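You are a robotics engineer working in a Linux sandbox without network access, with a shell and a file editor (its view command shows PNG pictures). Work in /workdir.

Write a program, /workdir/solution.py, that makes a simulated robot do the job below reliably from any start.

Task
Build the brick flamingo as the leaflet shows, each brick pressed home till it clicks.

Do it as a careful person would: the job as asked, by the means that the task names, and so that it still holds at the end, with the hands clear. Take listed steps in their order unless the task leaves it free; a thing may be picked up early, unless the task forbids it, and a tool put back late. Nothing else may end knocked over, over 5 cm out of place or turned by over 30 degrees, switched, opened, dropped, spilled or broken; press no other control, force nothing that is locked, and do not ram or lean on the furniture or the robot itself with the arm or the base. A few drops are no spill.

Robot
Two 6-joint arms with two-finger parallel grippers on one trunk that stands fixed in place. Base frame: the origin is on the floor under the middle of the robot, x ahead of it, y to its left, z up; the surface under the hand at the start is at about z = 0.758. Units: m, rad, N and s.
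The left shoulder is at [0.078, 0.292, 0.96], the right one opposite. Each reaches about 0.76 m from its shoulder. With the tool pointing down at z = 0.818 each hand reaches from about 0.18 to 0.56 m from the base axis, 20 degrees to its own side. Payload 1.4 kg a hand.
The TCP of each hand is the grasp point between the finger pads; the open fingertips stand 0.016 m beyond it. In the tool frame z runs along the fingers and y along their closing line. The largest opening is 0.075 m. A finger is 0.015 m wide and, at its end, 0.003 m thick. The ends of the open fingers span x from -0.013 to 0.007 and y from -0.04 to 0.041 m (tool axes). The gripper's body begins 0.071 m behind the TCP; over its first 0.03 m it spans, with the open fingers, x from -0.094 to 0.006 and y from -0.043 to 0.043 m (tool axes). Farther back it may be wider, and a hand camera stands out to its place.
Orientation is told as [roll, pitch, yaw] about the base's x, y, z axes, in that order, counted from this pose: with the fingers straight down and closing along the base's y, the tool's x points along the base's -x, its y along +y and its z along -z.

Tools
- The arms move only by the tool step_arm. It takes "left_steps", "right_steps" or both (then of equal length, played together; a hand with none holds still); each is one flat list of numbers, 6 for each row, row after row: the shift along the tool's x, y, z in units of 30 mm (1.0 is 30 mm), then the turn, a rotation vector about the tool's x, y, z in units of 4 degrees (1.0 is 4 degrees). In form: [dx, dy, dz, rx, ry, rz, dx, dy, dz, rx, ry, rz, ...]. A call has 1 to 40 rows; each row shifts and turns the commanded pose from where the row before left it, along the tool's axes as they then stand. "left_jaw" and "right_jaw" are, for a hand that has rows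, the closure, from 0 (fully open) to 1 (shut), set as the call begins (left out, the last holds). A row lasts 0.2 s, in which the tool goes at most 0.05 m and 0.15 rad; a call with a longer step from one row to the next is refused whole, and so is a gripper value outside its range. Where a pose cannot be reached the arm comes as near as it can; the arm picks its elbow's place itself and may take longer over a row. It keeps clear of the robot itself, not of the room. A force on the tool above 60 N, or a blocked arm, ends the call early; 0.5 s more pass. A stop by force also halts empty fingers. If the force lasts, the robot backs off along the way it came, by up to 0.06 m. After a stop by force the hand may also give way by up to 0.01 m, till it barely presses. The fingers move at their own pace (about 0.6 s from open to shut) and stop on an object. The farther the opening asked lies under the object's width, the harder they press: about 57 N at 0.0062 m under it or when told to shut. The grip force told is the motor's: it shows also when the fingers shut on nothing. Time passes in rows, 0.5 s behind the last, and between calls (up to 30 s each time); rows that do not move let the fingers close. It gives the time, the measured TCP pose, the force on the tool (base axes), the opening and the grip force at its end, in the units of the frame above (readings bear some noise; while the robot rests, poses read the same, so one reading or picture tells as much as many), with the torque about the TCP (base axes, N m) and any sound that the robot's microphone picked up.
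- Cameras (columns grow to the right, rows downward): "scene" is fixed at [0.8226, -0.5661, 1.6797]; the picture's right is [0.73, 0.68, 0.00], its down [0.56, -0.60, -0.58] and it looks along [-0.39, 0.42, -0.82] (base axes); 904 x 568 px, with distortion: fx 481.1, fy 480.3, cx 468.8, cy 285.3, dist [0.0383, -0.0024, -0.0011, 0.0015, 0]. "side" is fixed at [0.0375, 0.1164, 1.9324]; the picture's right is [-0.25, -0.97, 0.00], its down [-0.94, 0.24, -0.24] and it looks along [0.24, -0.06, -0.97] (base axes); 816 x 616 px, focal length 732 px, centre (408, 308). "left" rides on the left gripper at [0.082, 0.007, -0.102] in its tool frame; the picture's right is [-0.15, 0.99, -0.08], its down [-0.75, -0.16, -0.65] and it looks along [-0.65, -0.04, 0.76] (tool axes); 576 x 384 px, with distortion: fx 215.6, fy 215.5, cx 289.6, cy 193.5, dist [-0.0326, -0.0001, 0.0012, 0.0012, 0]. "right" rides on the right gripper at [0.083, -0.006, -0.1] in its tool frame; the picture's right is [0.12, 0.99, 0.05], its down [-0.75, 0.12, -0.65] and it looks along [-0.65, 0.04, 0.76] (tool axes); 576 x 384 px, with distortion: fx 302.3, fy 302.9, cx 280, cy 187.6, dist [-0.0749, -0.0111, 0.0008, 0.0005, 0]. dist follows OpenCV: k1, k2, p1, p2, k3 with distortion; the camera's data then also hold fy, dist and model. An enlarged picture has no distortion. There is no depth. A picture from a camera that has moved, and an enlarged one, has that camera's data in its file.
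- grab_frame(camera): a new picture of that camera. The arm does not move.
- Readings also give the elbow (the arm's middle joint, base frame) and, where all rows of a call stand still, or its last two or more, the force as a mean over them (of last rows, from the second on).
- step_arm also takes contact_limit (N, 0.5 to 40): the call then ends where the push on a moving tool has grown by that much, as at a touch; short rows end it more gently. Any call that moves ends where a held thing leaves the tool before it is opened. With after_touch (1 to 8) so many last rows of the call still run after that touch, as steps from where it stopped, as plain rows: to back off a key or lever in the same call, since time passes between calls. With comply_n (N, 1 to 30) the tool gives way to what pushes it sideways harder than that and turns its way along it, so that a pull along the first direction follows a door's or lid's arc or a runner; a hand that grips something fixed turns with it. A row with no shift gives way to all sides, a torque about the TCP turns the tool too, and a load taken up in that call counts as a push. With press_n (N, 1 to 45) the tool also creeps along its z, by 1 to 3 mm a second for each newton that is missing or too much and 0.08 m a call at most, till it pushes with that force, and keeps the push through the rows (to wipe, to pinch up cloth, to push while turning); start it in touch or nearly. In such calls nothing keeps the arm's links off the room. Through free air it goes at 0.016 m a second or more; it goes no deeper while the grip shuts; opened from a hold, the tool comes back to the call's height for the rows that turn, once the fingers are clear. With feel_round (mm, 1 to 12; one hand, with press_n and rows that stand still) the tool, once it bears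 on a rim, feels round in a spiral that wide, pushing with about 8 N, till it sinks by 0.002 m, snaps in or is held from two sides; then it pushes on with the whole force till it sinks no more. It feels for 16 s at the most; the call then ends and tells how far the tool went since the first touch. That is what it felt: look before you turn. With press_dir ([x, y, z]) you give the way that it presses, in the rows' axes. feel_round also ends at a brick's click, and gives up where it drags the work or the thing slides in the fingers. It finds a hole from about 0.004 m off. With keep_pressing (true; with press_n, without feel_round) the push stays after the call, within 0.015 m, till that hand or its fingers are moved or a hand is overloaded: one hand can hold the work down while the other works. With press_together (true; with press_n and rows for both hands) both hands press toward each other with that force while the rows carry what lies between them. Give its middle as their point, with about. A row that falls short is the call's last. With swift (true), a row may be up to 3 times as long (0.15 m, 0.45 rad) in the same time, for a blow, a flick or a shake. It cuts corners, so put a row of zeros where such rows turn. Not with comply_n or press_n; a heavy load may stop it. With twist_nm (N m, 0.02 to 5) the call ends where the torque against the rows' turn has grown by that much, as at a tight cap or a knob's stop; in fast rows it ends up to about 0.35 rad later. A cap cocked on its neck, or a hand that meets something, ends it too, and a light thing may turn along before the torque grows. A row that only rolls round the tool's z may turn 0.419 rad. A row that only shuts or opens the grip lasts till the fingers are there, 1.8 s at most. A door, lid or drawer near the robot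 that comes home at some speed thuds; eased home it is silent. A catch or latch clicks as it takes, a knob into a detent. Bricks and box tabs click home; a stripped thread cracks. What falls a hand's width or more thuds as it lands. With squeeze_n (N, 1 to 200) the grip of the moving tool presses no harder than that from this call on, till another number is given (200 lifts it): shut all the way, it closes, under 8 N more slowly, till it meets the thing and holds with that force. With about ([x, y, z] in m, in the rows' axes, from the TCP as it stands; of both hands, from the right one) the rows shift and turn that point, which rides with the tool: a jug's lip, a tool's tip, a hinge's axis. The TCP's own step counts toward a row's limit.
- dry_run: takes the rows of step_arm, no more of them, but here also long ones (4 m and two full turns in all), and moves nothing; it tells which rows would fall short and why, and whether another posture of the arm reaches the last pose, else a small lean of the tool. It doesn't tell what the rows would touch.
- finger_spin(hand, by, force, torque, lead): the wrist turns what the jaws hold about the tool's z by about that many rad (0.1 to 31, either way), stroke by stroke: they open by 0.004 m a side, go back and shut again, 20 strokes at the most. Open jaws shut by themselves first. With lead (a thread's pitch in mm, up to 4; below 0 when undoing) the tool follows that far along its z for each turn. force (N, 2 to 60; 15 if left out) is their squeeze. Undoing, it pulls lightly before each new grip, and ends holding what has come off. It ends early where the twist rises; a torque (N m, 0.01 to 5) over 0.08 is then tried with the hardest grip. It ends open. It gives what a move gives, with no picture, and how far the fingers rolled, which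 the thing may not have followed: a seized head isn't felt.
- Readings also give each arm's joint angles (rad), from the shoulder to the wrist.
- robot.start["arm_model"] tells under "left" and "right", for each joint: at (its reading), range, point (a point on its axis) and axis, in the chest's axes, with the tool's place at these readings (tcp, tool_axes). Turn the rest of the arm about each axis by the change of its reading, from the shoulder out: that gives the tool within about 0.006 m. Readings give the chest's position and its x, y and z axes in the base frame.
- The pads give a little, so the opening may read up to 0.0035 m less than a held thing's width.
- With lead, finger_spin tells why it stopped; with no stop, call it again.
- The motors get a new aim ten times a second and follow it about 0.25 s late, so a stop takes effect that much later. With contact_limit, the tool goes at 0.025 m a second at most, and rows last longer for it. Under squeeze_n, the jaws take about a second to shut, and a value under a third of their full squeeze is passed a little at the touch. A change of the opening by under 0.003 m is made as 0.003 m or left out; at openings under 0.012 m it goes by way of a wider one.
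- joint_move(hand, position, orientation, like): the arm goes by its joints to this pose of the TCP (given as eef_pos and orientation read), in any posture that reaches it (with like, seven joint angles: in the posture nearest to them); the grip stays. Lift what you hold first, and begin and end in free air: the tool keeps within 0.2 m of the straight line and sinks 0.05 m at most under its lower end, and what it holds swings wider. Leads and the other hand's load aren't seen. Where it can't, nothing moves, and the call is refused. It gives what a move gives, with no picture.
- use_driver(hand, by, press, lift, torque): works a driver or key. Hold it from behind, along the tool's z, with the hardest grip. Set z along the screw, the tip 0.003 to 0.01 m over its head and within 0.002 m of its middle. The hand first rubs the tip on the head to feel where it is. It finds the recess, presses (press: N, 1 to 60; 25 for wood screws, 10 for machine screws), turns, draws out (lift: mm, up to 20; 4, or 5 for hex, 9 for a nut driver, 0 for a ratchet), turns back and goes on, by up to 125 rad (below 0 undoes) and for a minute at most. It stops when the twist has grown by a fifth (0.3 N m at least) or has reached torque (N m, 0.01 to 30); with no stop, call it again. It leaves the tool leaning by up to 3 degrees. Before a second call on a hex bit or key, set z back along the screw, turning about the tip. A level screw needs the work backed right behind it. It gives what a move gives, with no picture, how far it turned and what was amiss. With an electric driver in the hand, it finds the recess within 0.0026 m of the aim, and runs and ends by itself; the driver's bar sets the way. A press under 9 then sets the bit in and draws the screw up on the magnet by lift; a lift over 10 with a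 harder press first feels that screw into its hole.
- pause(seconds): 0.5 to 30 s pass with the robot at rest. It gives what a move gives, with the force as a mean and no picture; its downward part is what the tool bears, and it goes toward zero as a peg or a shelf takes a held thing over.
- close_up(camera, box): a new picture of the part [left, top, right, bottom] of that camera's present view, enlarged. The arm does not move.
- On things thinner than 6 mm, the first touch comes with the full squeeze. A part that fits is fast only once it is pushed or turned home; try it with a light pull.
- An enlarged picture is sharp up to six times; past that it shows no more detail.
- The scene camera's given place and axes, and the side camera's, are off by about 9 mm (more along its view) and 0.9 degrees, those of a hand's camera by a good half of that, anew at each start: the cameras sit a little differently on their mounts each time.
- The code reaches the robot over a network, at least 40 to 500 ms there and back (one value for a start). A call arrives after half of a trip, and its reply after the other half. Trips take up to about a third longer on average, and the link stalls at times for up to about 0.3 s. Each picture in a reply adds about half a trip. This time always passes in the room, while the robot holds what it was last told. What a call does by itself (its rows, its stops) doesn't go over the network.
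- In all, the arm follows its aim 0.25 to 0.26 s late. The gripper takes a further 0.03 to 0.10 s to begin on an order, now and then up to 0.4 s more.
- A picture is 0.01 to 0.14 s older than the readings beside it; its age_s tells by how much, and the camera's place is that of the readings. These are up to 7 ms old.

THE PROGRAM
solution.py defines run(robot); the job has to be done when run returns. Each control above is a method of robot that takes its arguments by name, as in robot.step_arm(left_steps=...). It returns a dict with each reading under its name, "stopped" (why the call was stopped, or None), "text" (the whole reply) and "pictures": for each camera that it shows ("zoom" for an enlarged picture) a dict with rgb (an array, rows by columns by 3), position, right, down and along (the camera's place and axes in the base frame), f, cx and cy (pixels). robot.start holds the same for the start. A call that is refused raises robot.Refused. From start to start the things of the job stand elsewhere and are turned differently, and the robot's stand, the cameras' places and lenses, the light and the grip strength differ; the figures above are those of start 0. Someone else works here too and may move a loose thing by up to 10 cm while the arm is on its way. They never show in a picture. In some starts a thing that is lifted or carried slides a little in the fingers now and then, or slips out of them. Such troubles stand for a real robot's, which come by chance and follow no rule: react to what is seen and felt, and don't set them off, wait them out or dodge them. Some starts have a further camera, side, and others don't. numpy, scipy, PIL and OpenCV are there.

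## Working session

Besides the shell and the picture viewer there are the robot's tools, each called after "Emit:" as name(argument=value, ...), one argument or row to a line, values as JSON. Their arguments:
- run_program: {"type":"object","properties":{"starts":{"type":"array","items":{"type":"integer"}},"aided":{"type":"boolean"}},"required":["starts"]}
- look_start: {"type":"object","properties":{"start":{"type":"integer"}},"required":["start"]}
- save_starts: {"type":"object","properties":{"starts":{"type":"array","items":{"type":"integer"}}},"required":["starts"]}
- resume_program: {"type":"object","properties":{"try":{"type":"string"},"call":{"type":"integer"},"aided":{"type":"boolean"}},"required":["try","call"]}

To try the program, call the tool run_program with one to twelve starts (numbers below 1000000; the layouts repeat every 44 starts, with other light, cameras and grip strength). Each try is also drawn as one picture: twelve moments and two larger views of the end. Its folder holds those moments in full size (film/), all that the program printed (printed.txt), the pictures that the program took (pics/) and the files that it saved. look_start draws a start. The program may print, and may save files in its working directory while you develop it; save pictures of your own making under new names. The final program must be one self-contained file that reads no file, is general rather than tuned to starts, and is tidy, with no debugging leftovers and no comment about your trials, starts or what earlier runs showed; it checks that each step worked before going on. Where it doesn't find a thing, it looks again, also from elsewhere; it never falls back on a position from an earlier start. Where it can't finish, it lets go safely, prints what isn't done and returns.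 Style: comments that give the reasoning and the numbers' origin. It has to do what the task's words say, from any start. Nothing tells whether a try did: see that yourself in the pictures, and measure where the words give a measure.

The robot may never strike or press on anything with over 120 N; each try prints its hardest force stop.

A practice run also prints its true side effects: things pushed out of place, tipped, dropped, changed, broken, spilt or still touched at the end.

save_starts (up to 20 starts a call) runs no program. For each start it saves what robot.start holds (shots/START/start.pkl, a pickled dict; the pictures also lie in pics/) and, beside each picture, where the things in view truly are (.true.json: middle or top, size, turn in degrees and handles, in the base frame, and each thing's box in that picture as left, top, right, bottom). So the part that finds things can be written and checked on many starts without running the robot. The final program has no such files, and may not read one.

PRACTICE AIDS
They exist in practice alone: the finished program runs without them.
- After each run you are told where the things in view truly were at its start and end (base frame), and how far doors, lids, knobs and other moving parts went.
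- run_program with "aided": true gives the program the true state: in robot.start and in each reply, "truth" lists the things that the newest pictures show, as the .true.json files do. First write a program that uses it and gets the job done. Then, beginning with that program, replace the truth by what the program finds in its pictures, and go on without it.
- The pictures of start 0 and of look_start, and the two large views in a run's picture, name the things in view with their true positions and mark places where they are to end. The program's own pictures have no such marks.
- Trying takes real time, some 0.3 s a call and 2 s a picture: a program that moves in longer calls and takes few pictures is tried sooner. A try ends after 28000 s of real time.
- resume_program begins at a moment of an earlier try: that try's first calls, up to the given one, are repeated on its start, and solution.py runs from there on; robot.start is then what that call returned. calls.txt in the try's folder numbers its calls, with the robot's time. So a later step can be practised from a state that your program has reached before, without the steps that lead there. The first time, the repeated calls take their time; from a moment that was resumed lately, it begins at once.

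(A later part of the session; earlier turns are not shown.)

```bash
cd /workdir && cat src/c_fit.py src/d_find.py
```

```text
from b_shapes import *


# ----------------------------------------------------------------------------
# Pictures, and fitting shapes to their edges
# ----------------------------------------------------------------------------

def told_frame(data):
    """A camera's frame as its data give it: x right, y down, z along the view."""
    axes = np.array([data["right"], data["down"], data["along"]], float).T
    return frame(Rotation.from_matrix(axes).as_matrix(), data["position"])


def picture_from(data, camera=None, screens=()):
    centre = data["cx"] - 0.5, data["cy"] - 0.5        # counted from the first pixel's middle
    return Picture(data["rgb"], data["f"], centre, told_frame(data) if camera is None else camera, screens)


class Picture:
    """An undistorted picture."""

    def __init__(self, rgb, f, centre, camera, screens=()):
        self.rgb = np.asarray(rgb, np.float32)
        self.size = np.array(self.rgb.shape[1::-1])
        self.f, self.centre = f, np.asarray(centre, float)
        self.camera = camera                  # best known frame of the camera in the room
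        self.screens = list(screens)          # (solid, frame in the camera) of what rides in front
        self.light = np.percentile(self.rgb[::8, ::8].mean(2), 80) + 1
        self.cache = {}

    def project(self, points):
        return points[..., :2] / np.maximum(points[..., 2:], 1e-3) * self.f + self.centre

    def rays(self, pixels):
        xy = (np.asarray(pixels, float) - self.centre) / self.f
        return np.concatenate([xy, np.ones_like(xy[..., :1])], -1)

    def inside(self, pixels, margin=2):
        return ((pixels >= margin) & (pixels <= self.size - 1 - margin)).all(-1)

    def smooth(self, sigma):
        if sigma not in self.cache:
            self.cache[sigma] = cv2.GaussianBlur(self.rgb, (0, 0), sigma)
        return self.cache[sigma]

    def faint(self, brightness):
        """The colour change per pixel at which an edge begins to count."""
        return 1.2 + 0.012 * brightness

    def directions(self, spread):
        """Edge direction at each pixel as (cos, sin) of twice its angle, so that
        light-to-dark equals dark-to-light; near zero where there is no edge."""
        key = ("directions", spread)
        if key not in self.cache:
            image = self.smooth(0.8)
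            gx, gy = (cv2.Scharr(image, -1, *d, scale=1 / 32) for d in ((1, 0), (0, 1)))
            xx, yy, xy = (gx * gx).sum(2), (gy * gy).sum(2), (gx * gy).sum(2)
            power = xx + yy
            scale = 0.6 * power + 0.4 * cv2.GaussianBlur(power, (0, 0), 1.5)
            scale += (1.5 * self.faint(image.mean(2))) ** 2
            field = np.dstack([(xx - yy) / scale, 2 * xy / scale])
            self.cache[key] = cv2.GaussianBlur(field, (0, 0), spread) if spread else field
        return self.cache[key]


def sample(image, pixels):
    """Image values at an (n, m, 2) array of pixel positions."""
    return cv2.remap(image, np.asarray(pixels, np.float32), None, cv2.INTER_LINEAR,
                     borderMode=cv2.BORDER_REPLICATE)


class Outline:
    """The visible edges of a rigid group of bricks.

    parts: (shape, frame in the group) pairs; pose: the group in the camera
    frame; screens: (solid, frame in the camera) pairs that may stand in front.
    """

    def __init__(self, picture, parts, pose, screens=(), most=2500):
        self.picture = picture
        eye, found = inv(pose)[:3, 3], []
        for index, (shape, T) in enumerate(parts):
            points, tangents, on_stud = shape.edges(apply(inv(T), eye))
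            found.append((apply(T, points), tangents @ T[:3, :3].T, on_stud,
                          np.full(len(points), index)))
        points, tangents, on_stud, part = (np.concatenate(column) for column in zip(*found))
        keep = np.flatnonzero(picture.inside(picture.project(apply(pose, points))))
        others = [(solid, inv(pose) @ T) for solid, T in [*screens, *picture.screens]]
        for solid, T in others + (list(parts) if len(parts) > 1 else []):
            keep = keep[~solid.hides(apply(inv(T), points[keep]), apply(inv(T), eye))]
        self.share = len(keep) / max(len(points), 1)
        if len(keep) > most:
            keep = keep[np.linspace(0, len(keep) - 1, most).astype(int)]
        self.points, self.tangents = points[keep], tangents[keep]
        self.on_stud, self.part = on_stud[keep], part[keep]

    def __len__(self):
        return len(self.points)

    def draw(self, pose):
        """Pixels, edge normals, and weights that discount foreshortened edges."""
        X, t = apply(pose, self.points), self.tangents @ pose[:3, :3].T
        along = t[:, :2] - X[:, :2] / X[:, 2:] * t[:, 2:]
        weight = np.minimum(np.linalg.norm(along, axis=1), 1)
        return self.picture.project(X), unit(along)[:, ::-1] * [1, -1], weight

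    def agreement(self, pose, offsets=((0, 0),), spread=0):
        """How well each point's edge direction matches the picture's, from -1
        to 1, for each pixel offset; and the points' weights."""
        pixels, normals, weight = self.draw(pose)
        field = sample(self.picture.directions(spread), pixels[:, None] + np.asarray(offsets))
        nx, ny = normals[:, :1], normals[:, 1:]
        return field[..., 0] * (nx * nx - ny * ny) + field[..., 1] * 2 * nx * ny, weight

    def score(self, pose, chosen=slice(None)):
        """Mean agreement: about 0 by chance, above 0.4 for a good fit."""
        if len(self.points[chosen]) < 10:
            return 0.0
        match, weight = self.agreement(pose)
        return float(weight[chosen] @ match[chosen, 0] / weight[chosen].sum())

    def slide(self, pose, radius, step=2.0):
        """The best (score, pose) among shifts across the view within radius (m)."""
        if len(self) < 10:
            return 0.0, pose
        middle = apply(pose, self.points.mean(0))
        reach = max(radius * self.picture.f / middle[2], step)
        grid = np.arange(-int(reach / step), int(reach / step) + 1) * step
        offsets = np.stack(np.meshgrid(grid, grid), -1).reshape(-1, 2)
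        offsets = offsets[np.hypot(*offsets.T) <= reach + step / 2]
        match, weight = self.agreement(pose, offsets, step / 2)
        scores = weight @ match / weight.sum()
        best = int(scores.argmax())
        return float(scores[best]), shift(*offsets[best] * middle[2] / self.picture.f) @ pose

    def nearby_edges(self, pixels, normals, reach):
        """Offsets along each normal at which the picture has an edge, with
        their strengths between 0 and 1."""
        steps = np.arange(-reach - 2, reach + 3, dtype=float)
        line = pixels[:, None] + steps[:, None] * normals[:, None]
        side = normals[:, None, ::-1] * [1.2, -1.2]
        image = self.picture.smooth(0.7)
        left, middle, right = (sample(image, line + k * side) for k in (-1, 0, 1))
        profile = (left + middle + right) / 3
        slope = np.linalg.norm(profile[:, 2:] - profile[:, :-2], axis=2) / 2
        before, here, after = slope[:, :-2], slope[:, 1:-1], slope[:, 2:]
        crosswise = np.linalg.norm(right - left, axis=2)[:, 2:-2] / 2.4
        faint = self.picture.faint(profile[:, 2:-2].mean(2))
        strength = here ** 2 / (here ** 2 + 3 * crosswise ** 2 + (1.5 * faint) ** 2)
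        strength *= ((here > before) & (here >= after)) * strength
        strength *= np.sqrt(here / (here.max(1, keepdims=True) + 1e-6))
        fraction = (before - after) / (2 * np.minimum(before - 2 * here + after, -1e-6))
        return steps[2:-2] + np.clip(fraction, -0.5, 0.5), strength


def belief(*spreads):
    """Information matrix for standard deviations of a frame's six freedoms."""
    return np.diag(1 / np.square(np.hstack([np.broadcast_to(s, 3) for s in spreads])))


class Fit:
    """Refines the pose of a group of bricks until its edges lie on the picture's.

    prior is a (pose, information) pair in the group's own axes. Each round
    looks for edges near the drawn ones and narrows how far they may be off.
    """

    def __init__(self, picture, parts, pose, screens=(), prior=None, blur=3.0):
        expected, trust = prior or (pose, belief(20 * MM, 10 * DEG))
        self.pose, self.information = pose, np.zeros((6, 6))
        self.outline = Outline(picture, parts, pose, screens)
        for count, width in enumerate(np.geomspace(blur, 0.7, 5)):
            if count == 3:
                self.outline = Outline(picture, parts, self.pose, screens)
            if len(self.outline) < 20:
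                break
            self.improve(width, expected, trust)
        self.score = self.outline.score(self.pose)

    def improve(self, width, expected, trust):
        outline = self.outline
        pixels, normals, weight = outline.draw(self.pose)
        offsets, strength = outline.nearby_edges(pixels, normals, int(2 * width + 2))
        X = apply(self.pose, outline.points)
        push = np.c_[normals, -(normals * X[:, :2]).sum(1) / X[:, 2]] * outline.picture.f / X[:, 2:]
        push = push @ self.pose[:3, :3]
        J = np.c_[push, np.cross(outline.points, push)]
        # Neighbouring points share their errors (bevels, shadows), so each
        # counts as if it were uncertain by a pixel plus 0.3 mm.
        weight = weight / (1 + width ** 2 / 2 + (0.3 * MM * outline.picture.f / X[:, 2]) ** 2)
        to_prior, step = to_twist(inv(self.pose) @ expected), np.zeros(6)
        for _ in range(6):
            chance = strength * np.exp(-0.5 * ((offsets - (J @ step)[:, None]) / width) ** 2)
            chance /= chance.sum(1, keepdims=True) + 0.15
            self.information = J.T @ (J * (weight * chance.sum(1))[:, None])
            pull = J.T @ (weight * (chance * offsets).sum(1))
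            step = np.linalg.solve(self.information + trust, pull + trust @ to_prior)
        self.pose = self.pose @ from_twist(step)
from c_fit import *


# ----------------------------------------------------------------------------
# Finding bricks: studs first, then the shape that carries them
# ----------------------------------------------------------------------------

WORK_AREA = np.array([[0.10, -0.80], [0.92, 0.80]])   # the table within the arms' reach
MAP_STEP = 0.6 * MM                                   # pixel size of the view from above

# Hue (degrees), saturation, and brightness against the picture's lighter parts.
# The ranges are wide on purpose: a colour only has to tell like shapes apart.
COLOURS = {"pink": ((-65, -6), (0.18, 0.62), (0, 9)), "red": ((-20, 14), (0.5, 1), (0, 9)),
           "orange": ((4, 44), (0.42, 1), (0, 9)), "green": ((50, 130), (0.25, 1), (0, 9)),
           "blue": ((180, 240), (0.18, 1), (0, 9)), "white": ((-120, 240), (0, 0.32), (0.52, 9)),
           "black": ((-120, 240), (0, 0.42), (0, 0.52))}
FORMS = list({shape.build: shape for shape in SHAPES[1:]}.values())     # one of each, whatever its colour


def on_level(picture, pixels, height):
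    """Where the rays through these pixels meet a level plane."""
    rays = unit(picture.rays(pixels)) @ picture.camera[:3, :3].T
    eye = picture.camera[:3, 3]
    return eye + rays * (height - eye[2]) / np.minimum(rays[..., 2:], -0.3)


def lens(f, centre):
    return np.array([[f, 0, centre[0]], [0, f, centre[1]], [0, 0, 1]])


def from_above(picture, height, area):
    """The picture as its camera would take it when turned straight down, where
    all stud tops at this height are circles of one size. None if it shows
    nothing of the area."""
    seen = on_level(picture, lattice(*[np.linspace(0, n, 5) for n in picture.size]), height)[:, :2]
    low, high = np.maximum(seen.min(0), area[0]), np.minimum(seen.max(0), area[1])
    if (high - low).min() < 2 * PITCH:
        return None
    eye = picture.camera[:3, 3]
    camera = frame(np.diag([1.0, -1.0, -1.0]), eye)
    f, centre = (eye[2] - height) / MAP_STEP, np.array([eye[0] - low[0], high[1] - eye[1]]) / MAP_STEP
    warp = lens(picture.f, picture.centre) @ (inv(picture.camera) @ camera)[:3, :3] @ inv(lens(f, centre))
    source = picture.smooth(0.7) if picture.f > 1.5 * f else picture.rgb
    rgb = cv2.warpPerspective(source, warp, tuple(((high - low) / MAP_STEP).astype(int)),
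                              flags=cv2.INTER_LINEAR | cv2.WARP_INVERSE_MAP)
    view = Picture(rgb, f, centre, camera)
    view.light = picture.light
    return view


def find_studs(view):
    """Middles and strengths of the double rings that hollow studs show from
    above; the middles as x + iy, in pixels from the point under the camera."""
    y, x = np.mgrid[-11:12, -11:12]
    radius, angle = np.hypot(x, y), np.arctan2(y, x)
    rings = sum(np.exp(-0.5 * ((radius - r / MAP_STEP) / 0.7) ** 2) / r for r in (STUD_RADIUS, HOLE_RADIUS))
    field = view.directions(0)
    match = sum(cv2.filter2D(field[..., k], -1, rings / rings.sum() * wave(2 * angle))
                for k, wave in enumerate((np.cos, np.sin)))
    rows, columns = np.nonzero((match > 0.33) & (match == cv2.dilate(match, np.ones((21, 21)))))
    return (np.c_[columns, rows] - view.centre) @ [1, -1j], match[rows, columns]


def stud_grids(studs, strength):
    """Groups of studs that stand on one square grid, each as {cell: stud's index}."""
    pitch = PITCH / MAP_STEP
    pairs = np.argwhere(np.triu(np.abs(np.abs(studs[:, None] - studs) / pitch - 1) < 0.17))
    taken = set()
    for i, j in sorted(pairs, key=lambda pair: -strength[pair].min()):
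        if i in taken or j in taken:
            continue
        grid, queue, step = {0j: i, 1 + 0j: j}, [0j, 1 + 0j], studs[j] - studs[i]
        for cell in queue:
            for way in (1, 1j, -1, -1j):
                here = studs[grid[cell]]
                ahead = here - studs[grid[cell - way]] if cell - way in grid else step * way
                miss = np.abs(studs - here - ahead)
                if cell + way not in grid and miss.min() < 0.17 * pitch and miss.argmin() not in grid.values():
                    grid[cell + way] = miss.argmin()
                    queue.append(cell + way)
        if len(grid) > 2:
            taken.update(grid.values())
        yield grid


def colours_of(outline, pose):
    """The colour names that suit what lies inside a brick's outline."""
    picture, pixels = outline.picture, outline.draw(pose)[0]
    # Most weight goes to the sides: tops mirror the lamps and look pale.
    rim = pixels[~outline.on_stud]
    pixels = np.vstack([rim + share * (rim.mean(0) - rim) for share in (0.1, 0.2, 0.35)])
    rgb = np.median(sample(picture.rgb, pixels[None]), axis=1, keepdims=True)
    hue, saturation, _ = cv2.cvtColor(rgb / 255, cv2.COLOR_RGB2HSV)[0, 0]
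    values = wrap(hue - 60, 360) + 60, saturation, rgb.mean() / picture.light
    outline.values = values  # DEV
    return {name for name, ranges in COLOURS.items()
            if all(low <= value <= high for value, (low, high) in zip(values, ranges))}


def placements(grid, studs, strength, view, forms):
    """The (shape, frame in the room) pairs that would explain a grid of studs."""
    options = []
    for shape in forms:
        own = shape.studs.centres @ [1, 1j]
        cells = np.round((own - own[0]) / PITCH)
        for way in (1, 1j, -1, -1j)[:4 // shape.symmetry]:
            for origin in {seen - cell * way for seen in grid for cell in cells}:
                pairs = [(k, grid[at]) for k, at in enumerate(origin + cells * way) if at in grid]
                if len(pairs) >= 2:
                    mine, theirs = np.array(pairs).T
                    support = strength[theirs].sum() - 0.3 * len(pairs) - 0.1 * (len(own) - len(pairs))
                    options.append((support, shape, own[mine], studs[theirs]))
    options.sort(key=lambda option: -option[0])
    for support, shape, own, seen in options[:8]:
        if support > options[0][0] - 0.3:
            # The grid's apparent size tells how far below the camera it lies.
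            gain, origin = np.linalg.lstsq(np.vander(own, 2), seen, rcond=None)[0]
            middle = origin / abs(gain)
            place = view.camera[:3, 3] + [middle.real, middle.imag, -view.f / abs(gain) - shape.studs.top]
            yield shape, shift(*place) @ turn(EZ * np.angle(gain))


class Sighting:
    """A brick as one picture shows it."""

    def __init__(self, picture, shape, guess, screens=(), lean=6 * DEG):
        pose = inv(picture.camera) @ guess
        trust = belief(15 * MM, (lean, lean, 10 * DEG))
        self.fit = fit = Fit(picture, [(shape, np.eye(4))], pose, screens, (pose, trust))
        self.shape, self.pose = shape, picture.camera @ fit.pose
        self.score = min(fit.outline.score(fit.pose, part) for part in (fit.outline.on_stud, ~fit.outline.on_stud))
        # Summed over the edges, so that a whole brick beats a part of itself.
        self.evidence = (fit.score - 0.4) * len(fit.outline)
        # Seen edge-on, any long line would pass for a row of studs.
        steep = unit(inv(fit.pose)[:3, 3] - shape.height * EZ)[2] > np.sin(24 * DEG)
        self.good = False
        if self.score > 0.5 and steep and fit.outline.share > 0.45:
            colours = colours_of(fit.outline, fit.pose)
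            for kind in SHAPES:
                if kind.build == shape.build and kind.colour in colours:
                    self.shape, self.good = kind, True


def at_height(picture, guess, height):
    """The guess moved along its line of sight to this height; None if that is far.
    From afar a grid's size says little; the table's height says more."""
    eye = picture.camera[:3, 3]
    ray = guess[:3, 3] - eye
    if abs(height - guess[2, 3]) < 0.12 * abs(ray[2]) and unit(ray)[2] < -0.4:
        return frame(guess[:3, :3], eye + ray * (height - eye[2]) / ray[2])
    return None


def recognise(picture, table, area=WORK_AREA):
    """All bricks that lie studs up in a picture, best first."""
    view = from_above(picture, table + 22 * MM, area)
    if view is None:
        return []
    studs, strength = find_studs(view)
    found = []
    for grid in stud_grids(studs, strength):
        ranked = []
        for shape, guess in placements(grid, studs, strength, view, FORMS if len(grid) <= 16 else []):
            guess = at_height(picture, guess, np.clip(guess[2, 3], table - 8 * MM, table + 12 * MM))
            if guess is not None:
                pose = inv(picture.camera) @ guess
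                score, pose = Outline(picture, [(shape, np.eye(4))], pose, most=400).slide(pose, 1 * MM, 1.5)
                ranked.append((score, shape, picture.camera @ pose))
        ranked.sort(key=lambda option: -option[0])
        tried = [Sighting(picture, shape, guess) for score, shape, guess in ranked[:4]
                 if score > max(0.2, 0.6 * ranked[0][0])]
        if any(sighting.good for sighting in tried):
            found.append(max(tried, key=lambda sighting: sighting.good * sighting.evidence))
    return sorted(found, key=lambda sighting: -sighting.evidence)


def locate(picture, parts, guess, radius, screens=(), trust=None):
    """Fit a group of bricks that lies within radius of a guessed frame in the room."""
    pose = inv(picture.camera) @ guess
    step = max(2.0, radius * picture.f / pose[2, 3] / 12)
    pose = Outline(picture, parts, pose, screens, most=700).slide(pose, radius, step)[1]
    prior = None if trust is None else (pose, trust)
    rough = Fit(picture, parts, pose, screens, prior, blur=max(3.0, 1.2 * MM * picture.f / pose[2, 3]))
    return Fit(picture, parts, rough.pose, screens, prior, blur=1.5)


def recognise_build(picture, table, parts, like, screens=()):
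    """The fit of the base plate and the parts on it, wherever in the picture; or None."""
    view = from_above(picture, table + BASE.studs.top, WORK_AREA)
    if view is None:
        return None
    studs, strength = find_studs(view)
    guesses = [at_height(picture, guess, np.clip(guess[2, 3], table - 30 * MM, table + 30 * MM))
               for grid in stud_grids(studs, strength) if len(grid) > 12
               for _, guess in placements(grid, studs, strength, view, [BASE])]
    fits = [locate(picture, parts, nearest_turn(BASE, guess, like), 2 * MM, screens)
            for guess in guesses if guess is not None]
    # One stud off, most studs still match; the plate's rim does not.
    rims = [fit.outline.score(fit.pose, ~fit.outline.on_stud) for fit in fits]
    trace("   build", [(fit.score, rim) for fit, rim in zip(fits, rims)])  # DEV
    good = [(fit.score + rim, fit) for fit, rim in zip(fits, rims) if min(fit.score, rim) > 0.45]
    return max(good, key=lambda option: option[0])[1] if good else None
```

```bash
cd /workdir && cat src/g_bench.py src/h_plan.py
```

```text
from f_calib import *


# ----------------------------------------------------------------------------
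# What stands on the table, and the room that a hand needs
# ----------------------------------------------------------------------------

CELL = 1.25 * MM                # of the maps of the work area
MAP_SIZE = np.round((WORK_AREA[1] - WORK_AREA[0]) / CELL).astype(int)
CLUTTER_HEIGHT = 15 * MM        # tray rims, pencils and the like
# Room taken by the gripper's rack and motor (tool axes), from its data sheet and pictures.
GRIPPER_BODY = Convex(lattice([-0.11, 0.014], [-0.075, 0.075], [-0.3, -0.04]))


def cells_of(points):
    return np.rint((points[..., :2] - WORK_AREA[0]) / CELL).astype(np.int32)


def read_map(chart, points):
    cells = np.clip(cells_of(points), 0, MAP_SIZE - 1)
    return chart[cells[..., 1], cells[..., 0]]


def blank_map(value=0, kind=np.uint8):
    return np.full(MAP_SIZE[::-1], value, kind)


def paint(chart, corners, value, margin=0.0):
    hull = cv2.convexHull(cells_of(corners))
    cv2.fillConvexPoly(chart, hull, value)
    if margin:
        cv2.polylines(chart, [hull], True, value, int(2 * margin / CELL))
    return chart


def tidied(mask, cracks, specks):
    """The mask without the cracks, and then the specks, under so many cells wide."""
    closed = cv2.morphologyEx(mask, cv2.MORPH_CLOSE, np.ones((cracks, cracks)))
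    return cv2.morphologyEx(closed, cv2.MORPH_OPEN, np.ones((specks, specks)))


def distance_map(taken):
    return cv2.distanceTransform(np.uint8(taken == 0), cv2.DIST_L2, 5) * CELL


def hand_points(arm, inner, outer):
    """Points on the underside of a hand whose opening goes from inner to outer."""
    z, far, thick = np.array(Finger.SECTIONS[::-1]).T * MM
    points = []
    for level in np.array([16, 9, 1, -9, -22, -40]) * MM:
        back, out = np.interp(level, z, far), outer / 2 + np.interp(level, z, thick)
        points.append(lattice(np.linspace(back, 7 * MM, int(-back / (15 * MM)) + 2),
                              [-out, -inner / 2, inner / 2, out], [level]))
    wide = max(50 * MM, outer / 2 + 30 * MM)
    points.append(lattice([-0.085], [-wide, -inner / 2, inner / 2, wide], [-0.046]))          # finger carriers
    points.append(lattice(np.linspace(-0.1, 0.012, 5), np.linspace(-wide, wide, 5), [-0.06]))  # rack
    points.append(lattice([-0.1, 0.012], [-0.05, 0, 0.05], [-0.09]))
    points.append(lattice([-0.13, 0.0], [-0.04, 0.04], [-0.14, -0.21]))                       # wrist motors
    eye = arm.mount[:3, 3]
    points.append(eye - np.outer([0.03, 0.055], EX))                                          # camera stalk
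    points.append(apply(arm.mount, lattice([-0.016, 0.016], [-0.016, 0.016], [-0.028, 0.003])))
    return np.vstack(points)


def clearance(relief, poses, points):
    """For each pose, how high the lowest of the points stays over what lies under it."""
    placed = apply(poses, points)
    return (placed[..., 2] - read_map(relief, placed)).min(-1)


class Brick:
    def __init__(self, shape, pose):
        self.shape, self.pose = shape, pose
        self.failed = []          # tool poses from which it could not be taken


class Bench:
    """What is known about the table."""

    def __init__(self):
        self.table = 0.758                     # the robot's data give it to a centimetre
        self.plate = None
        self.built = FLAMINGO[:1]
        self.loose = []
        self.clutter = blank_map()
        self.eyes, self.seen_from = [], blank_map()     # the camera place behind each mapped cell
        self.top = blank_map(1)                # where there surely is table underneath
        # Till the table is surveyed, the hands stay high and near the robot.
        self.fixed = [lattice([0, 1], [-1, 1], [self.table + 0.09]),
                      lattice([0.58, 1], [-1, 1], [self.table + 0.35])]

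    def relief(self, without=(), margin=0.0, parts=None, plate=None):
        """A map of the heights of everything known."""
        plate = self.plate if plate is None else plate
        things = [(brick.shape, brick.pose) for brick in self.loose if brick not in without]
        if plate is not None:
            things += [(shape, plate @ slot) for shape, slot in (self.built if parts is None else parts)]
        solids = self.fixed + [solid for shape, T in things for solid in shape.solids(T)]
        chart = blank_map(self.table, np.float32)
        for corners in sorted(solids, key=lambda corners: corners[:, 2].max()):
            paint(chart, corners, float(corners[:, 2].max()), margin)
        return chart

    def chart(self, views):
        """Map the leaflet and the low clutter from (arm, wide picture) pairs."""
        places = lattice(*[np.arange(n) for n in MAP_SIZE[::-1]])[:, ::-1] * CELL + WORK_AREA[0]
        places = np.float32(np.c_[places, np.full(len(places), self.table + 6 * MM)]).reshape(*MAP_SIZE[::-1], 3)
        nearest, colours = blank_map(9, np.float32), np.zeros(places.shape, np.float32)
        for arm, picture in views:
            ahead = apply(np.float32(inv(picture.camera)), places)
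            pixels, distance = picture.project(ahead), np.linalg.norm(ahead, axis=2)
            coarse, eye = apply(arm.mount, ahead[::8, ::8]), arm.mount[:3, 3]
            hidden = np.any([solid.hides(coarse.reshape(-1, 3), eye) for solid in (Jaws(WIDEST), GRIPPER_BODY)], 0)
            hidden = cv2.dilate(np.uint8(hidden.reshape(coarse.shape[:2])), np.ones((9, 9)))
            better = (distance < nearest) & picture.inside(pixels, 6) & (cv2.resize(hidden, tuple(MAP_SIZE)) == 0)
            rgb = sample(picture.smooth(0.8), pixels) + 10
            # Wood grain and shadows change the brightness; things change the hue, too.
            tint = np.log(rgb / rgb.mean(2, keepdims=True)) + 0.15 * np.log(rgb)
            edges = cv2.morphologyEx(tint, cv2.MORPH_GRADIENT, np.ones((5, 5))).max(2) > 0.085
            nearest[better], colours[better], self.clutter[better] = distance[better], rgb[better], edges[better]
            self.seen_from[better] = len(self.eyes)
            self.eyes.append(picture.camera[:3, 3])
        self.fixed = self.find_leaflet(colours)
        keep("chart", colours=np.uint8(np.clip(colours - 10, 0, 255)))  # DEV

    def take_stock(self):
        """Bricks and plate will move, so they come off the clutter map. The
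        table is convex, so it lies under everything between them."""
        things = [(brick.shape, brick.pose) for brick in self.loose] + [(BASE, self.plate)]
        for shape, T in things:
            eye, corners = self.eyes[read_map(self.seen_from, T[:3, 3])], np.vstack(shape.solids(T))
            shadow = eye + (corners - eye) * (self.table + 6 * MM - eye[2]) / (corners[:, 2:] - eye[2])
            paint(self.clutter, shadow, 0, 9 * MM)
        self.clutter = tidied(self.clutter, 5, 7)
        self.top = paint(blank_map(), np.vstack([apply(T, shape.sole) for shape, T in things]), 1)

    def free_room(self, relief):
        """A map of the distance to the nearest thing or the table's known end."""
        return distance_map((relief > self.table + MM) | (self.clutter > 0)
                            | (distance_map(self.top) > 10 * MM))

    def find_leaflet(self, colours):
        """The leaflet as a staircase of boxes. It is the largest white thing, and
        its front outline, where it stands on the table, is straight."""
        bright = colours.mean(2)
        usual = np.median(colours[bright > 0], axis=0)
        pale = min(0.5 * np.ptp(usual) / usual.mean(), 0.33)
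        white = np.uint8((np.ptp(colours, axis=2) < pale * bright) & (bright > 0.7 * usual.mean()))
        white[:, :cells_of(self.plate[:3, 3])[0]] = 0
        _, labels, stats, _ = cv2.connectedComponentsWithStats(tidied(white, 5, 25))
        if len(stats) < 2 or stats[1:, 4].max() * CELL ** 2 < 0.01:
            return [lattice([self.plate[0, 3] + 0.2, 1], [-1, 1], [self.table + 0.35])]
        sheet = labels == 1 + stats[1:, 4].argmax()
        rows = np.flatnonzero(sheet.any(1))
        front = np.c_[sheet[rows].argmax(1), rows] * CELL + WORK_AREA[0]
        lines = [np.polyfit(front[k:k + 80, 1], front[k:k + 80, 0], 1) for k in range(0, len(front) - 20, 10)]
        foot = max((front[np.abs(np.polyval(line, front[:, 1]) - front[:, 0]) < 10 * MM] for line in lines), key=len)
        line = np.polyfit(foot[:, 1], foot[:, 0], 1)
        middle = (foot[0, 1] + foot[-1, 1]) / 2
        stand = shift(np.polyval(line, middle), middle, self.table) @ spin(EZ, -np.arctan(line[0]))
        # An A3 sheet that leans back on a wedge; 65 degrees is on the safe side.
        half = np.clip(norm(foot[-1] - foot[0]) / 2, 0.19, 0.22) + 5 * MM
        return [apply(stand, lattice([(top - 0.02) / np.tan(65 * DEG), 0.25], [-half, half], [top]))
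                for top in np.arange(0.02, 0.29, 0.02)]
from g_bench import *


# ----------------------------------------------------------------------------
# Choosing grips, places to put a brick down, paths and viewpoints
# ----------------------------------------------------------------------------

PAD = np.array([-2, 0, 8]) * MM       # middle of the part of a pad that lies on a brick
FINGER_ROOM = 7 * MM                  # the open fingers stand this far off a brick's sides
LIFT = 32 * MM                        # clears a neighbouring brick and its studs
# Choices are weighed in one measure, in which an extra putting down and picking up costs:
REGRIP = 2.5


class Grips:
    """Ways to hold one kind of brick, as tool frames in the brick's frame."""

    def __init__(self, shape, frames):
        self.shape, self.frames = shape, np.asarray(frames)
        self.width = np.ptp(shape.corners @ self.frames[:, :3, 1].T, axis=0).round(3)
        self.lean = np.arccos(np.clip(-self.frames[:, 2, 2], -1, 1))
        self.pad = apply(self.frames, [PAD])[:, 0]


def leaning_hand(lean, tip):
    """The tool leaning toward its camera, with its pads over the origin and
    the lowest corner of its fingers at the height tip."""
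    T = spin(EY, -lean) @ FINGERS_DOWN @ shift(*-PAD)
    return shift(z=tip - apply(T, np.array(Finger.OUTLINE[2:5]) * MM)[:, 2].min()) @ T


def all_grips(shape):
    """The hand leans to reach far out or high up, or to keep clear of something."""
    headings = {"round": range(0, 360, 15), "slope": (0, 180), "box": (0, 90, 180, 270)}[shape.form]
    tips = (1.5,) if shape.height < BRICK_HEIGHT else (5, 8.5, 12)
    hands = [leaning_hand(lean * DEG, tip * MM) for lean in (-38, -30, -20, -10, 0, 10, 20, 30, 38, 45, 51)
             for tip in tips]
    middle = shift(x=-3 * MM * (shape.form == "slope"))
    frames = []
    for heading in headings:
        length, width = shape.half[::-1] if heading % 180 else shape.half
        if 2 * width < WIDEST - 8 * MM:
            frames += [middle @ spin(EZ, heading * DEG) @ shift(x=along * MM) @ hand for hand in hands
                       for along in (-32, -16, -8, 0, 8, 16, 32) if not along or abs(along * MM) < length - 14 * MM]
    return Grips(shape, frames)


GRIPS = {shape: all_grips(shape) for shape in SHAPES[1:]}


def strain(arm, poses, least):
    """A cost that grows toward the end of the arm's reach, for working at these
    poses and lifting off them."""
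    ease = np.minimum(arm.ease(poses), arm.ease(shift(z=LIFT) @ poses) + least / 2)
    return np.where(ease > least, 0.03 / np.maximum(ease, least), np.inf)


def crowding(arm, grips, poses, cost, relief, bench=None):
    """The cost, made endless where the hand would meet something; with a bench,
    also raised where it comes down on clutter, whose height is only a guess."""
    margin = 2.5 * MM if grips.shape.height == BRICK_HEIGHT else -3.5 * MM
    for width in np.unique(grips.width):
        chosen = np.isfinite(cost) & (grips.width == width)
        points = hand_points(arm, width - 2 * MM, width + 2 * FINGER_ROOM + 3 * MM)
        placed = apply(poses[chosen], points)
        room = (placed[..., 2] - read_map(relief, placed)).min(-1)
        cost[chosen] += np.where(room > margin, 0, np.inf)
        if bench:
            depth = (bench.table + CLUTTER_HEIGHT - placed[..., 2]) * read_map(bench.clutter, placed)
            cost[chosen] += np.clip(depth.max(-1) / (3 * MM), 0, 3)
    return cost


def taking_cost(arm, grips, T, relief, bench):
    """For each grip, the cost of picking a brick up at T, or of putting it down there."""
    poses = shift(z=max(bench.table - T[2, 3], 0)) @ T @ grips.frames
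    cost = strain(arm, poses, 0.02) + (grips.lean / (35 * DEG)) ** 2
    cost += np.linalg.norm(grips.pad[:, :2], axis=1) / (60 * MM) + grips.pad[:, 2] / (25 * MM)
    return crowding(arm, grips, poses, cost, relief, bench)


def seat_of(step):
    """The middle of the studs that carry this step's brick, on the plate."""
    shape, slot = FLAMINGO[step]
    studs = np.vstack([apply(T, np.insert(part.studs.centres, 2, part.height, 1)) for part, T in FLAMINGO[:step]])
    return studs[(np.abs(apply(inv(slot), studs)) < np.r_[shape.half, MM]).all(1)].mean(0)


def fitting_cost(arm, grips, step, plate, relief=None):
    """For each of the brick's like turns and each grip, the cost of pressing it
    on: best with an upright hand right over the studs."""
    shape, slot = FLAMINGO[step]
    slots = slot @ shape.turns
    poses = (plate @ slots)[:, None] @ grips.frames
    off = np.linalg.norm((apply(slots, grips.pad) - seat_of(step))[..., :2], axis=-1)
    cost = 4 * strain(arm, poses, 0.08) + (grips.lean / (16 * DEG)) ** 2 + (off / (8 * MM)) ** 2
    cost[:, grips.lean > 35 * DEG] = np.inf
    return cost if relief is None else crowding(arm, grips, poses, cost, relief)


def free_spots(bench, shape, room, most=28):
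    """Frames at which a brick could be put down, spread over the table, and a
    cost for each that grows as things stand nearer."""
    places = lattice(np.arange(0.15, 0.62, 0.012), np.arange(-0.6, 0.6, 0.012), [bench.table])
    # Near the middle both arms reach, so those places come first.
    worth = np.minimum(read_map(room, places), shape.reach + 30 * MM) - 0.06 * np.abs(places[:, 1])
    worth -= 0.03 * places[:, 0]
    chosen = []
    for place in places[np.argsort(-worth)]:
        if len(chosen) < most and read_map(room, place) > shape.half.min() + 10 * MM \
                and all(norm(place - other) > 0.035 + 0.15 * abs(place[1]) for other in chosen):
            chosen.append(place)
    yaws = [0] if shape.form == "round" else np.arange(0, 360 / shape.symmetry, 30) * DEG
    spots = np.array([shift(*place) @ spin(EZ, yaw) for place in chosen for yaw in yaws]).reshape(-1, 4, 4)
    gap = read_map(room, apply(spots, shape.sole)).min(-1)
    return spots[gap > 10 * MM], 15 * MM / gap[gap > 10 * MM]


class Route:
    """The cheapest ways to get a brick onto the model. Where no single grip of
    one arm suits both ends, the brick is put down and taken anew on the way."""

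    def __init__(self, bench, arms, brick):
        self.bench, self.arms, self.shape = bench, arms, brick.shape
        self.step, self.relief = len(bench.built), bench.relief(without=[brick])
        self.spots = self.onward = None

    def plan_stops(self):
        """For each free spot, the cost of going on from there with one or two grips."""
        bench, grips = self.bench, GRIPS[self.shape]
        self.spots, tight = free_spots(bench, self.shape, bench.free_room(self.relief))
        handling = np.hstack([self.handling(arm, grips) for arm in self.arms])
        finish = np.hstack([self.fitting(arm, grips).min(0) for arm in self.arms])
        for _ in range(2):
            self.onward = REGRIP + tight + (handling + finish).min(1)
            finish = np.minimum(finish, (handling + self.onward[:, None]).min(0, initial=np.inf))

    def handling(self, arm, grips):
        costs = [taking_cost(arm, grips, spot, self.relief, self.bench) for spot in self.spots]
        return np.reshape(costs, (-1, len(grips.frames)))

    def fitting(self, arm, grips):
        return fitting_cost(arm, grips, self.step, self.bench.plate, self.relief)

    def stopping(self, arm, grips):
        """For each spot and grip, the cost of putting the brick down there and going on."""
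        if self.spots is None:
            self.plan_stops()
        return self.handling(arm, grips) + self.onward[:, None]

    def first_grip(self, brick):
        """The best (cost, arm, index of the grip) for a brick on the table."""
        grips = GRIPS[self.shape]
        taking = np.array([picking_cost(arm, brick, self.relief, self.bench) for arm in self.arms])
        finish = np.array([self.fitting(arm, grips).min(0) for arm in self.arms])
        if (taking + finish).min() > taking.min() + finish.min() + REGRIP + 1.5:
            finish = np.minimum(finish, [self.stopping(arm, grips).min(0, initial=np.inf) for arm in self.arms])
        which, index = np.unravel_index((taking + finish).argmin(), taking.shape)
        return (taking + finish).min(), self.arms[which], index


def picking_cost(arm, brick, relief, bench):
    """As taking_cost, and dearer for grips like those that have failed on this brick."""
    grips = GRIPS[brick.shape]
    cost = taking_cost(arm, grips, brick.pose, relief, bench)
    for tried in brick.failed:
        cost += 3 * np.exp(-np.square((brick.pose @ grips.frames - tried)[:, :3, :3]).sum((1, 2)) / 0.2)
    return cost


def best_path(bench, arm, goal, gap):
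    """Joint angles to go through for the tool to get to goal. Paths stay low
    and over the table, so that a brick that slips out neither tumbles nor is lost."""
    points = hand_points(arm, min(gap, arm.gap), max(gap, arm.gap))
    if arm.held:
        points = np.vstack([points, apply(arm.held.pose, arm.held.shape.sole)])
    tight, wide = bench.relief(), bench.relief(margin=18 * MM)
    ends, limits = (arm.pose, goal), arm.kin.limits.T + arm.offsets + [[0.04], [-0.04]]
    limits[0, 2] = 20 * DEG - arm.kin.fore_angle

    def bypass(T, height, inward):
        move = -inward * unit((T[:3, 3] - arm.kin.base) * [1, 1, 0]) + max(height - T[2, 3], 0) * EZ
        q = arm.kin.inverse(shift(*move) @ T)
        return np.clip(q, *limits) if move.any() else q

    best = np.inf, None
    for detour in sorted(lattice([0, 0.03, 0.07, 0.12, 0.17, 0.22], *[[0, 0.06, 0.14]] * 2), key=sum):
        if 6 * detour.sum() > best[0]:
            break
        height = min(T[2, 3] for T in ends) + detour[0]
        path = [arm.joints, *(bypass(T, height, inward) for T, inward in zip(ends, detour[1:])), arm.kin.inverse(goal)]
        poses = arm.kin.forward(np.vstack([np.linspace(a, b, int(np.abs(b - a) @ [20, 20, 20, 10, 10, 5]) + 2)[1:]
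                                           for a, b in zip(path, path[1:])]))
        cost = 6 * detour.sum() + 30 * np.sum(clearance(tight, poses, points) < 3 * MM)
        cost += np.sum(np.clip(1 - clearance(wide, poses, points) / (18 * MM), 0, 1))
        if arm.held:
            cost += 0.1 * np.sum(read_map(bench.top, poses[:, :3, 3]) == 0)
        best = min(best, (cost, path), key=lambda option: option[0])
    if best[0] > 20: trace("   tight path", best[0])  # DEV
    return [b for a, b in zip(best[1], best[1][1:]) if np.abs(b - a).max() > 1e-6]


# Camera frames (in the tool's axes) round a target: bearing, elevation, distance, twist.
VIEW_PLAN = lattice(np.arange(-60, 61, 30) * DEG, np.array([38, 50, 62, 75]) * DEG,
                    [0.21, 0.27, 0.34, 0.42, 0.5, 0.6], np.array([-60, 0, 60]) * DEG)
VIEWS = np.array([spin(EZ, bearing) @ spin(EY, elevation - np.pi / 2) @ shift(z=distance) @ spin(EZ, twist)
                  @ spin(EY, CLEAR_VIEW) @ FINGERS_DOWN for bearing, elevation, distance, twist in VIEW_PLAN])


def viewpoints(bench, arm, target, distance):
    """Tool poses from which the hand's camera sees the target, best first: from
    about that distance, steeply, and without a long way to go."""
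    outward = target - arm.kin.base
    poses = shift(*target) @ spin(EZ, np.arctan2(outward[1], outward[0])) @ VIEWS @ shift(*-arm.mount[:3, 3])
    _, elevation, far, twist = VIEW_PLAN.T
    cost = (np.log(far / distance) / 0.35) ** 2 + ((elevation - 70 * DEG) / (22 * DEG)) ** 2 + np.abs(twist) / 2
    cost += np.abs(arm.kin.inverse(poses) - arm.joints).sum(1) / 4
    points = hand_points(arm, arm.gap, arm.gap)
    if arm.held:
        points = np.vstack([points, apply(arm.held.pose, arm.held.shape.sole)])
    usable = (arm.ease(poses) > 0.06) & (clearance(bench.relief(margin=20 * MM), poses, points) > 25 * MM)
    sight = np.linspace(target + 30 * MM * EZ, (poses @ arm.mount)[:, :3, 3], 30)
    cost += 3 * (sight[..., 2] < read_map(bench.relief(), sight)).any(0)
    return poses[usable][np.argsort(cost[usable])]


def unlike(arm, poses, count):
    """The first of the poses, and then those whose postures differ the most."""
    postures, chosen = arm.kin.inverse(poses), [0]
    while len(chosen) < min(count, len(poses)):
        chosen.append(np.linalg.norm(postures[:, None] - postures[chosen], axis=2).min(1).argmax())
    return poses[chosen[:len(poses)]]
```

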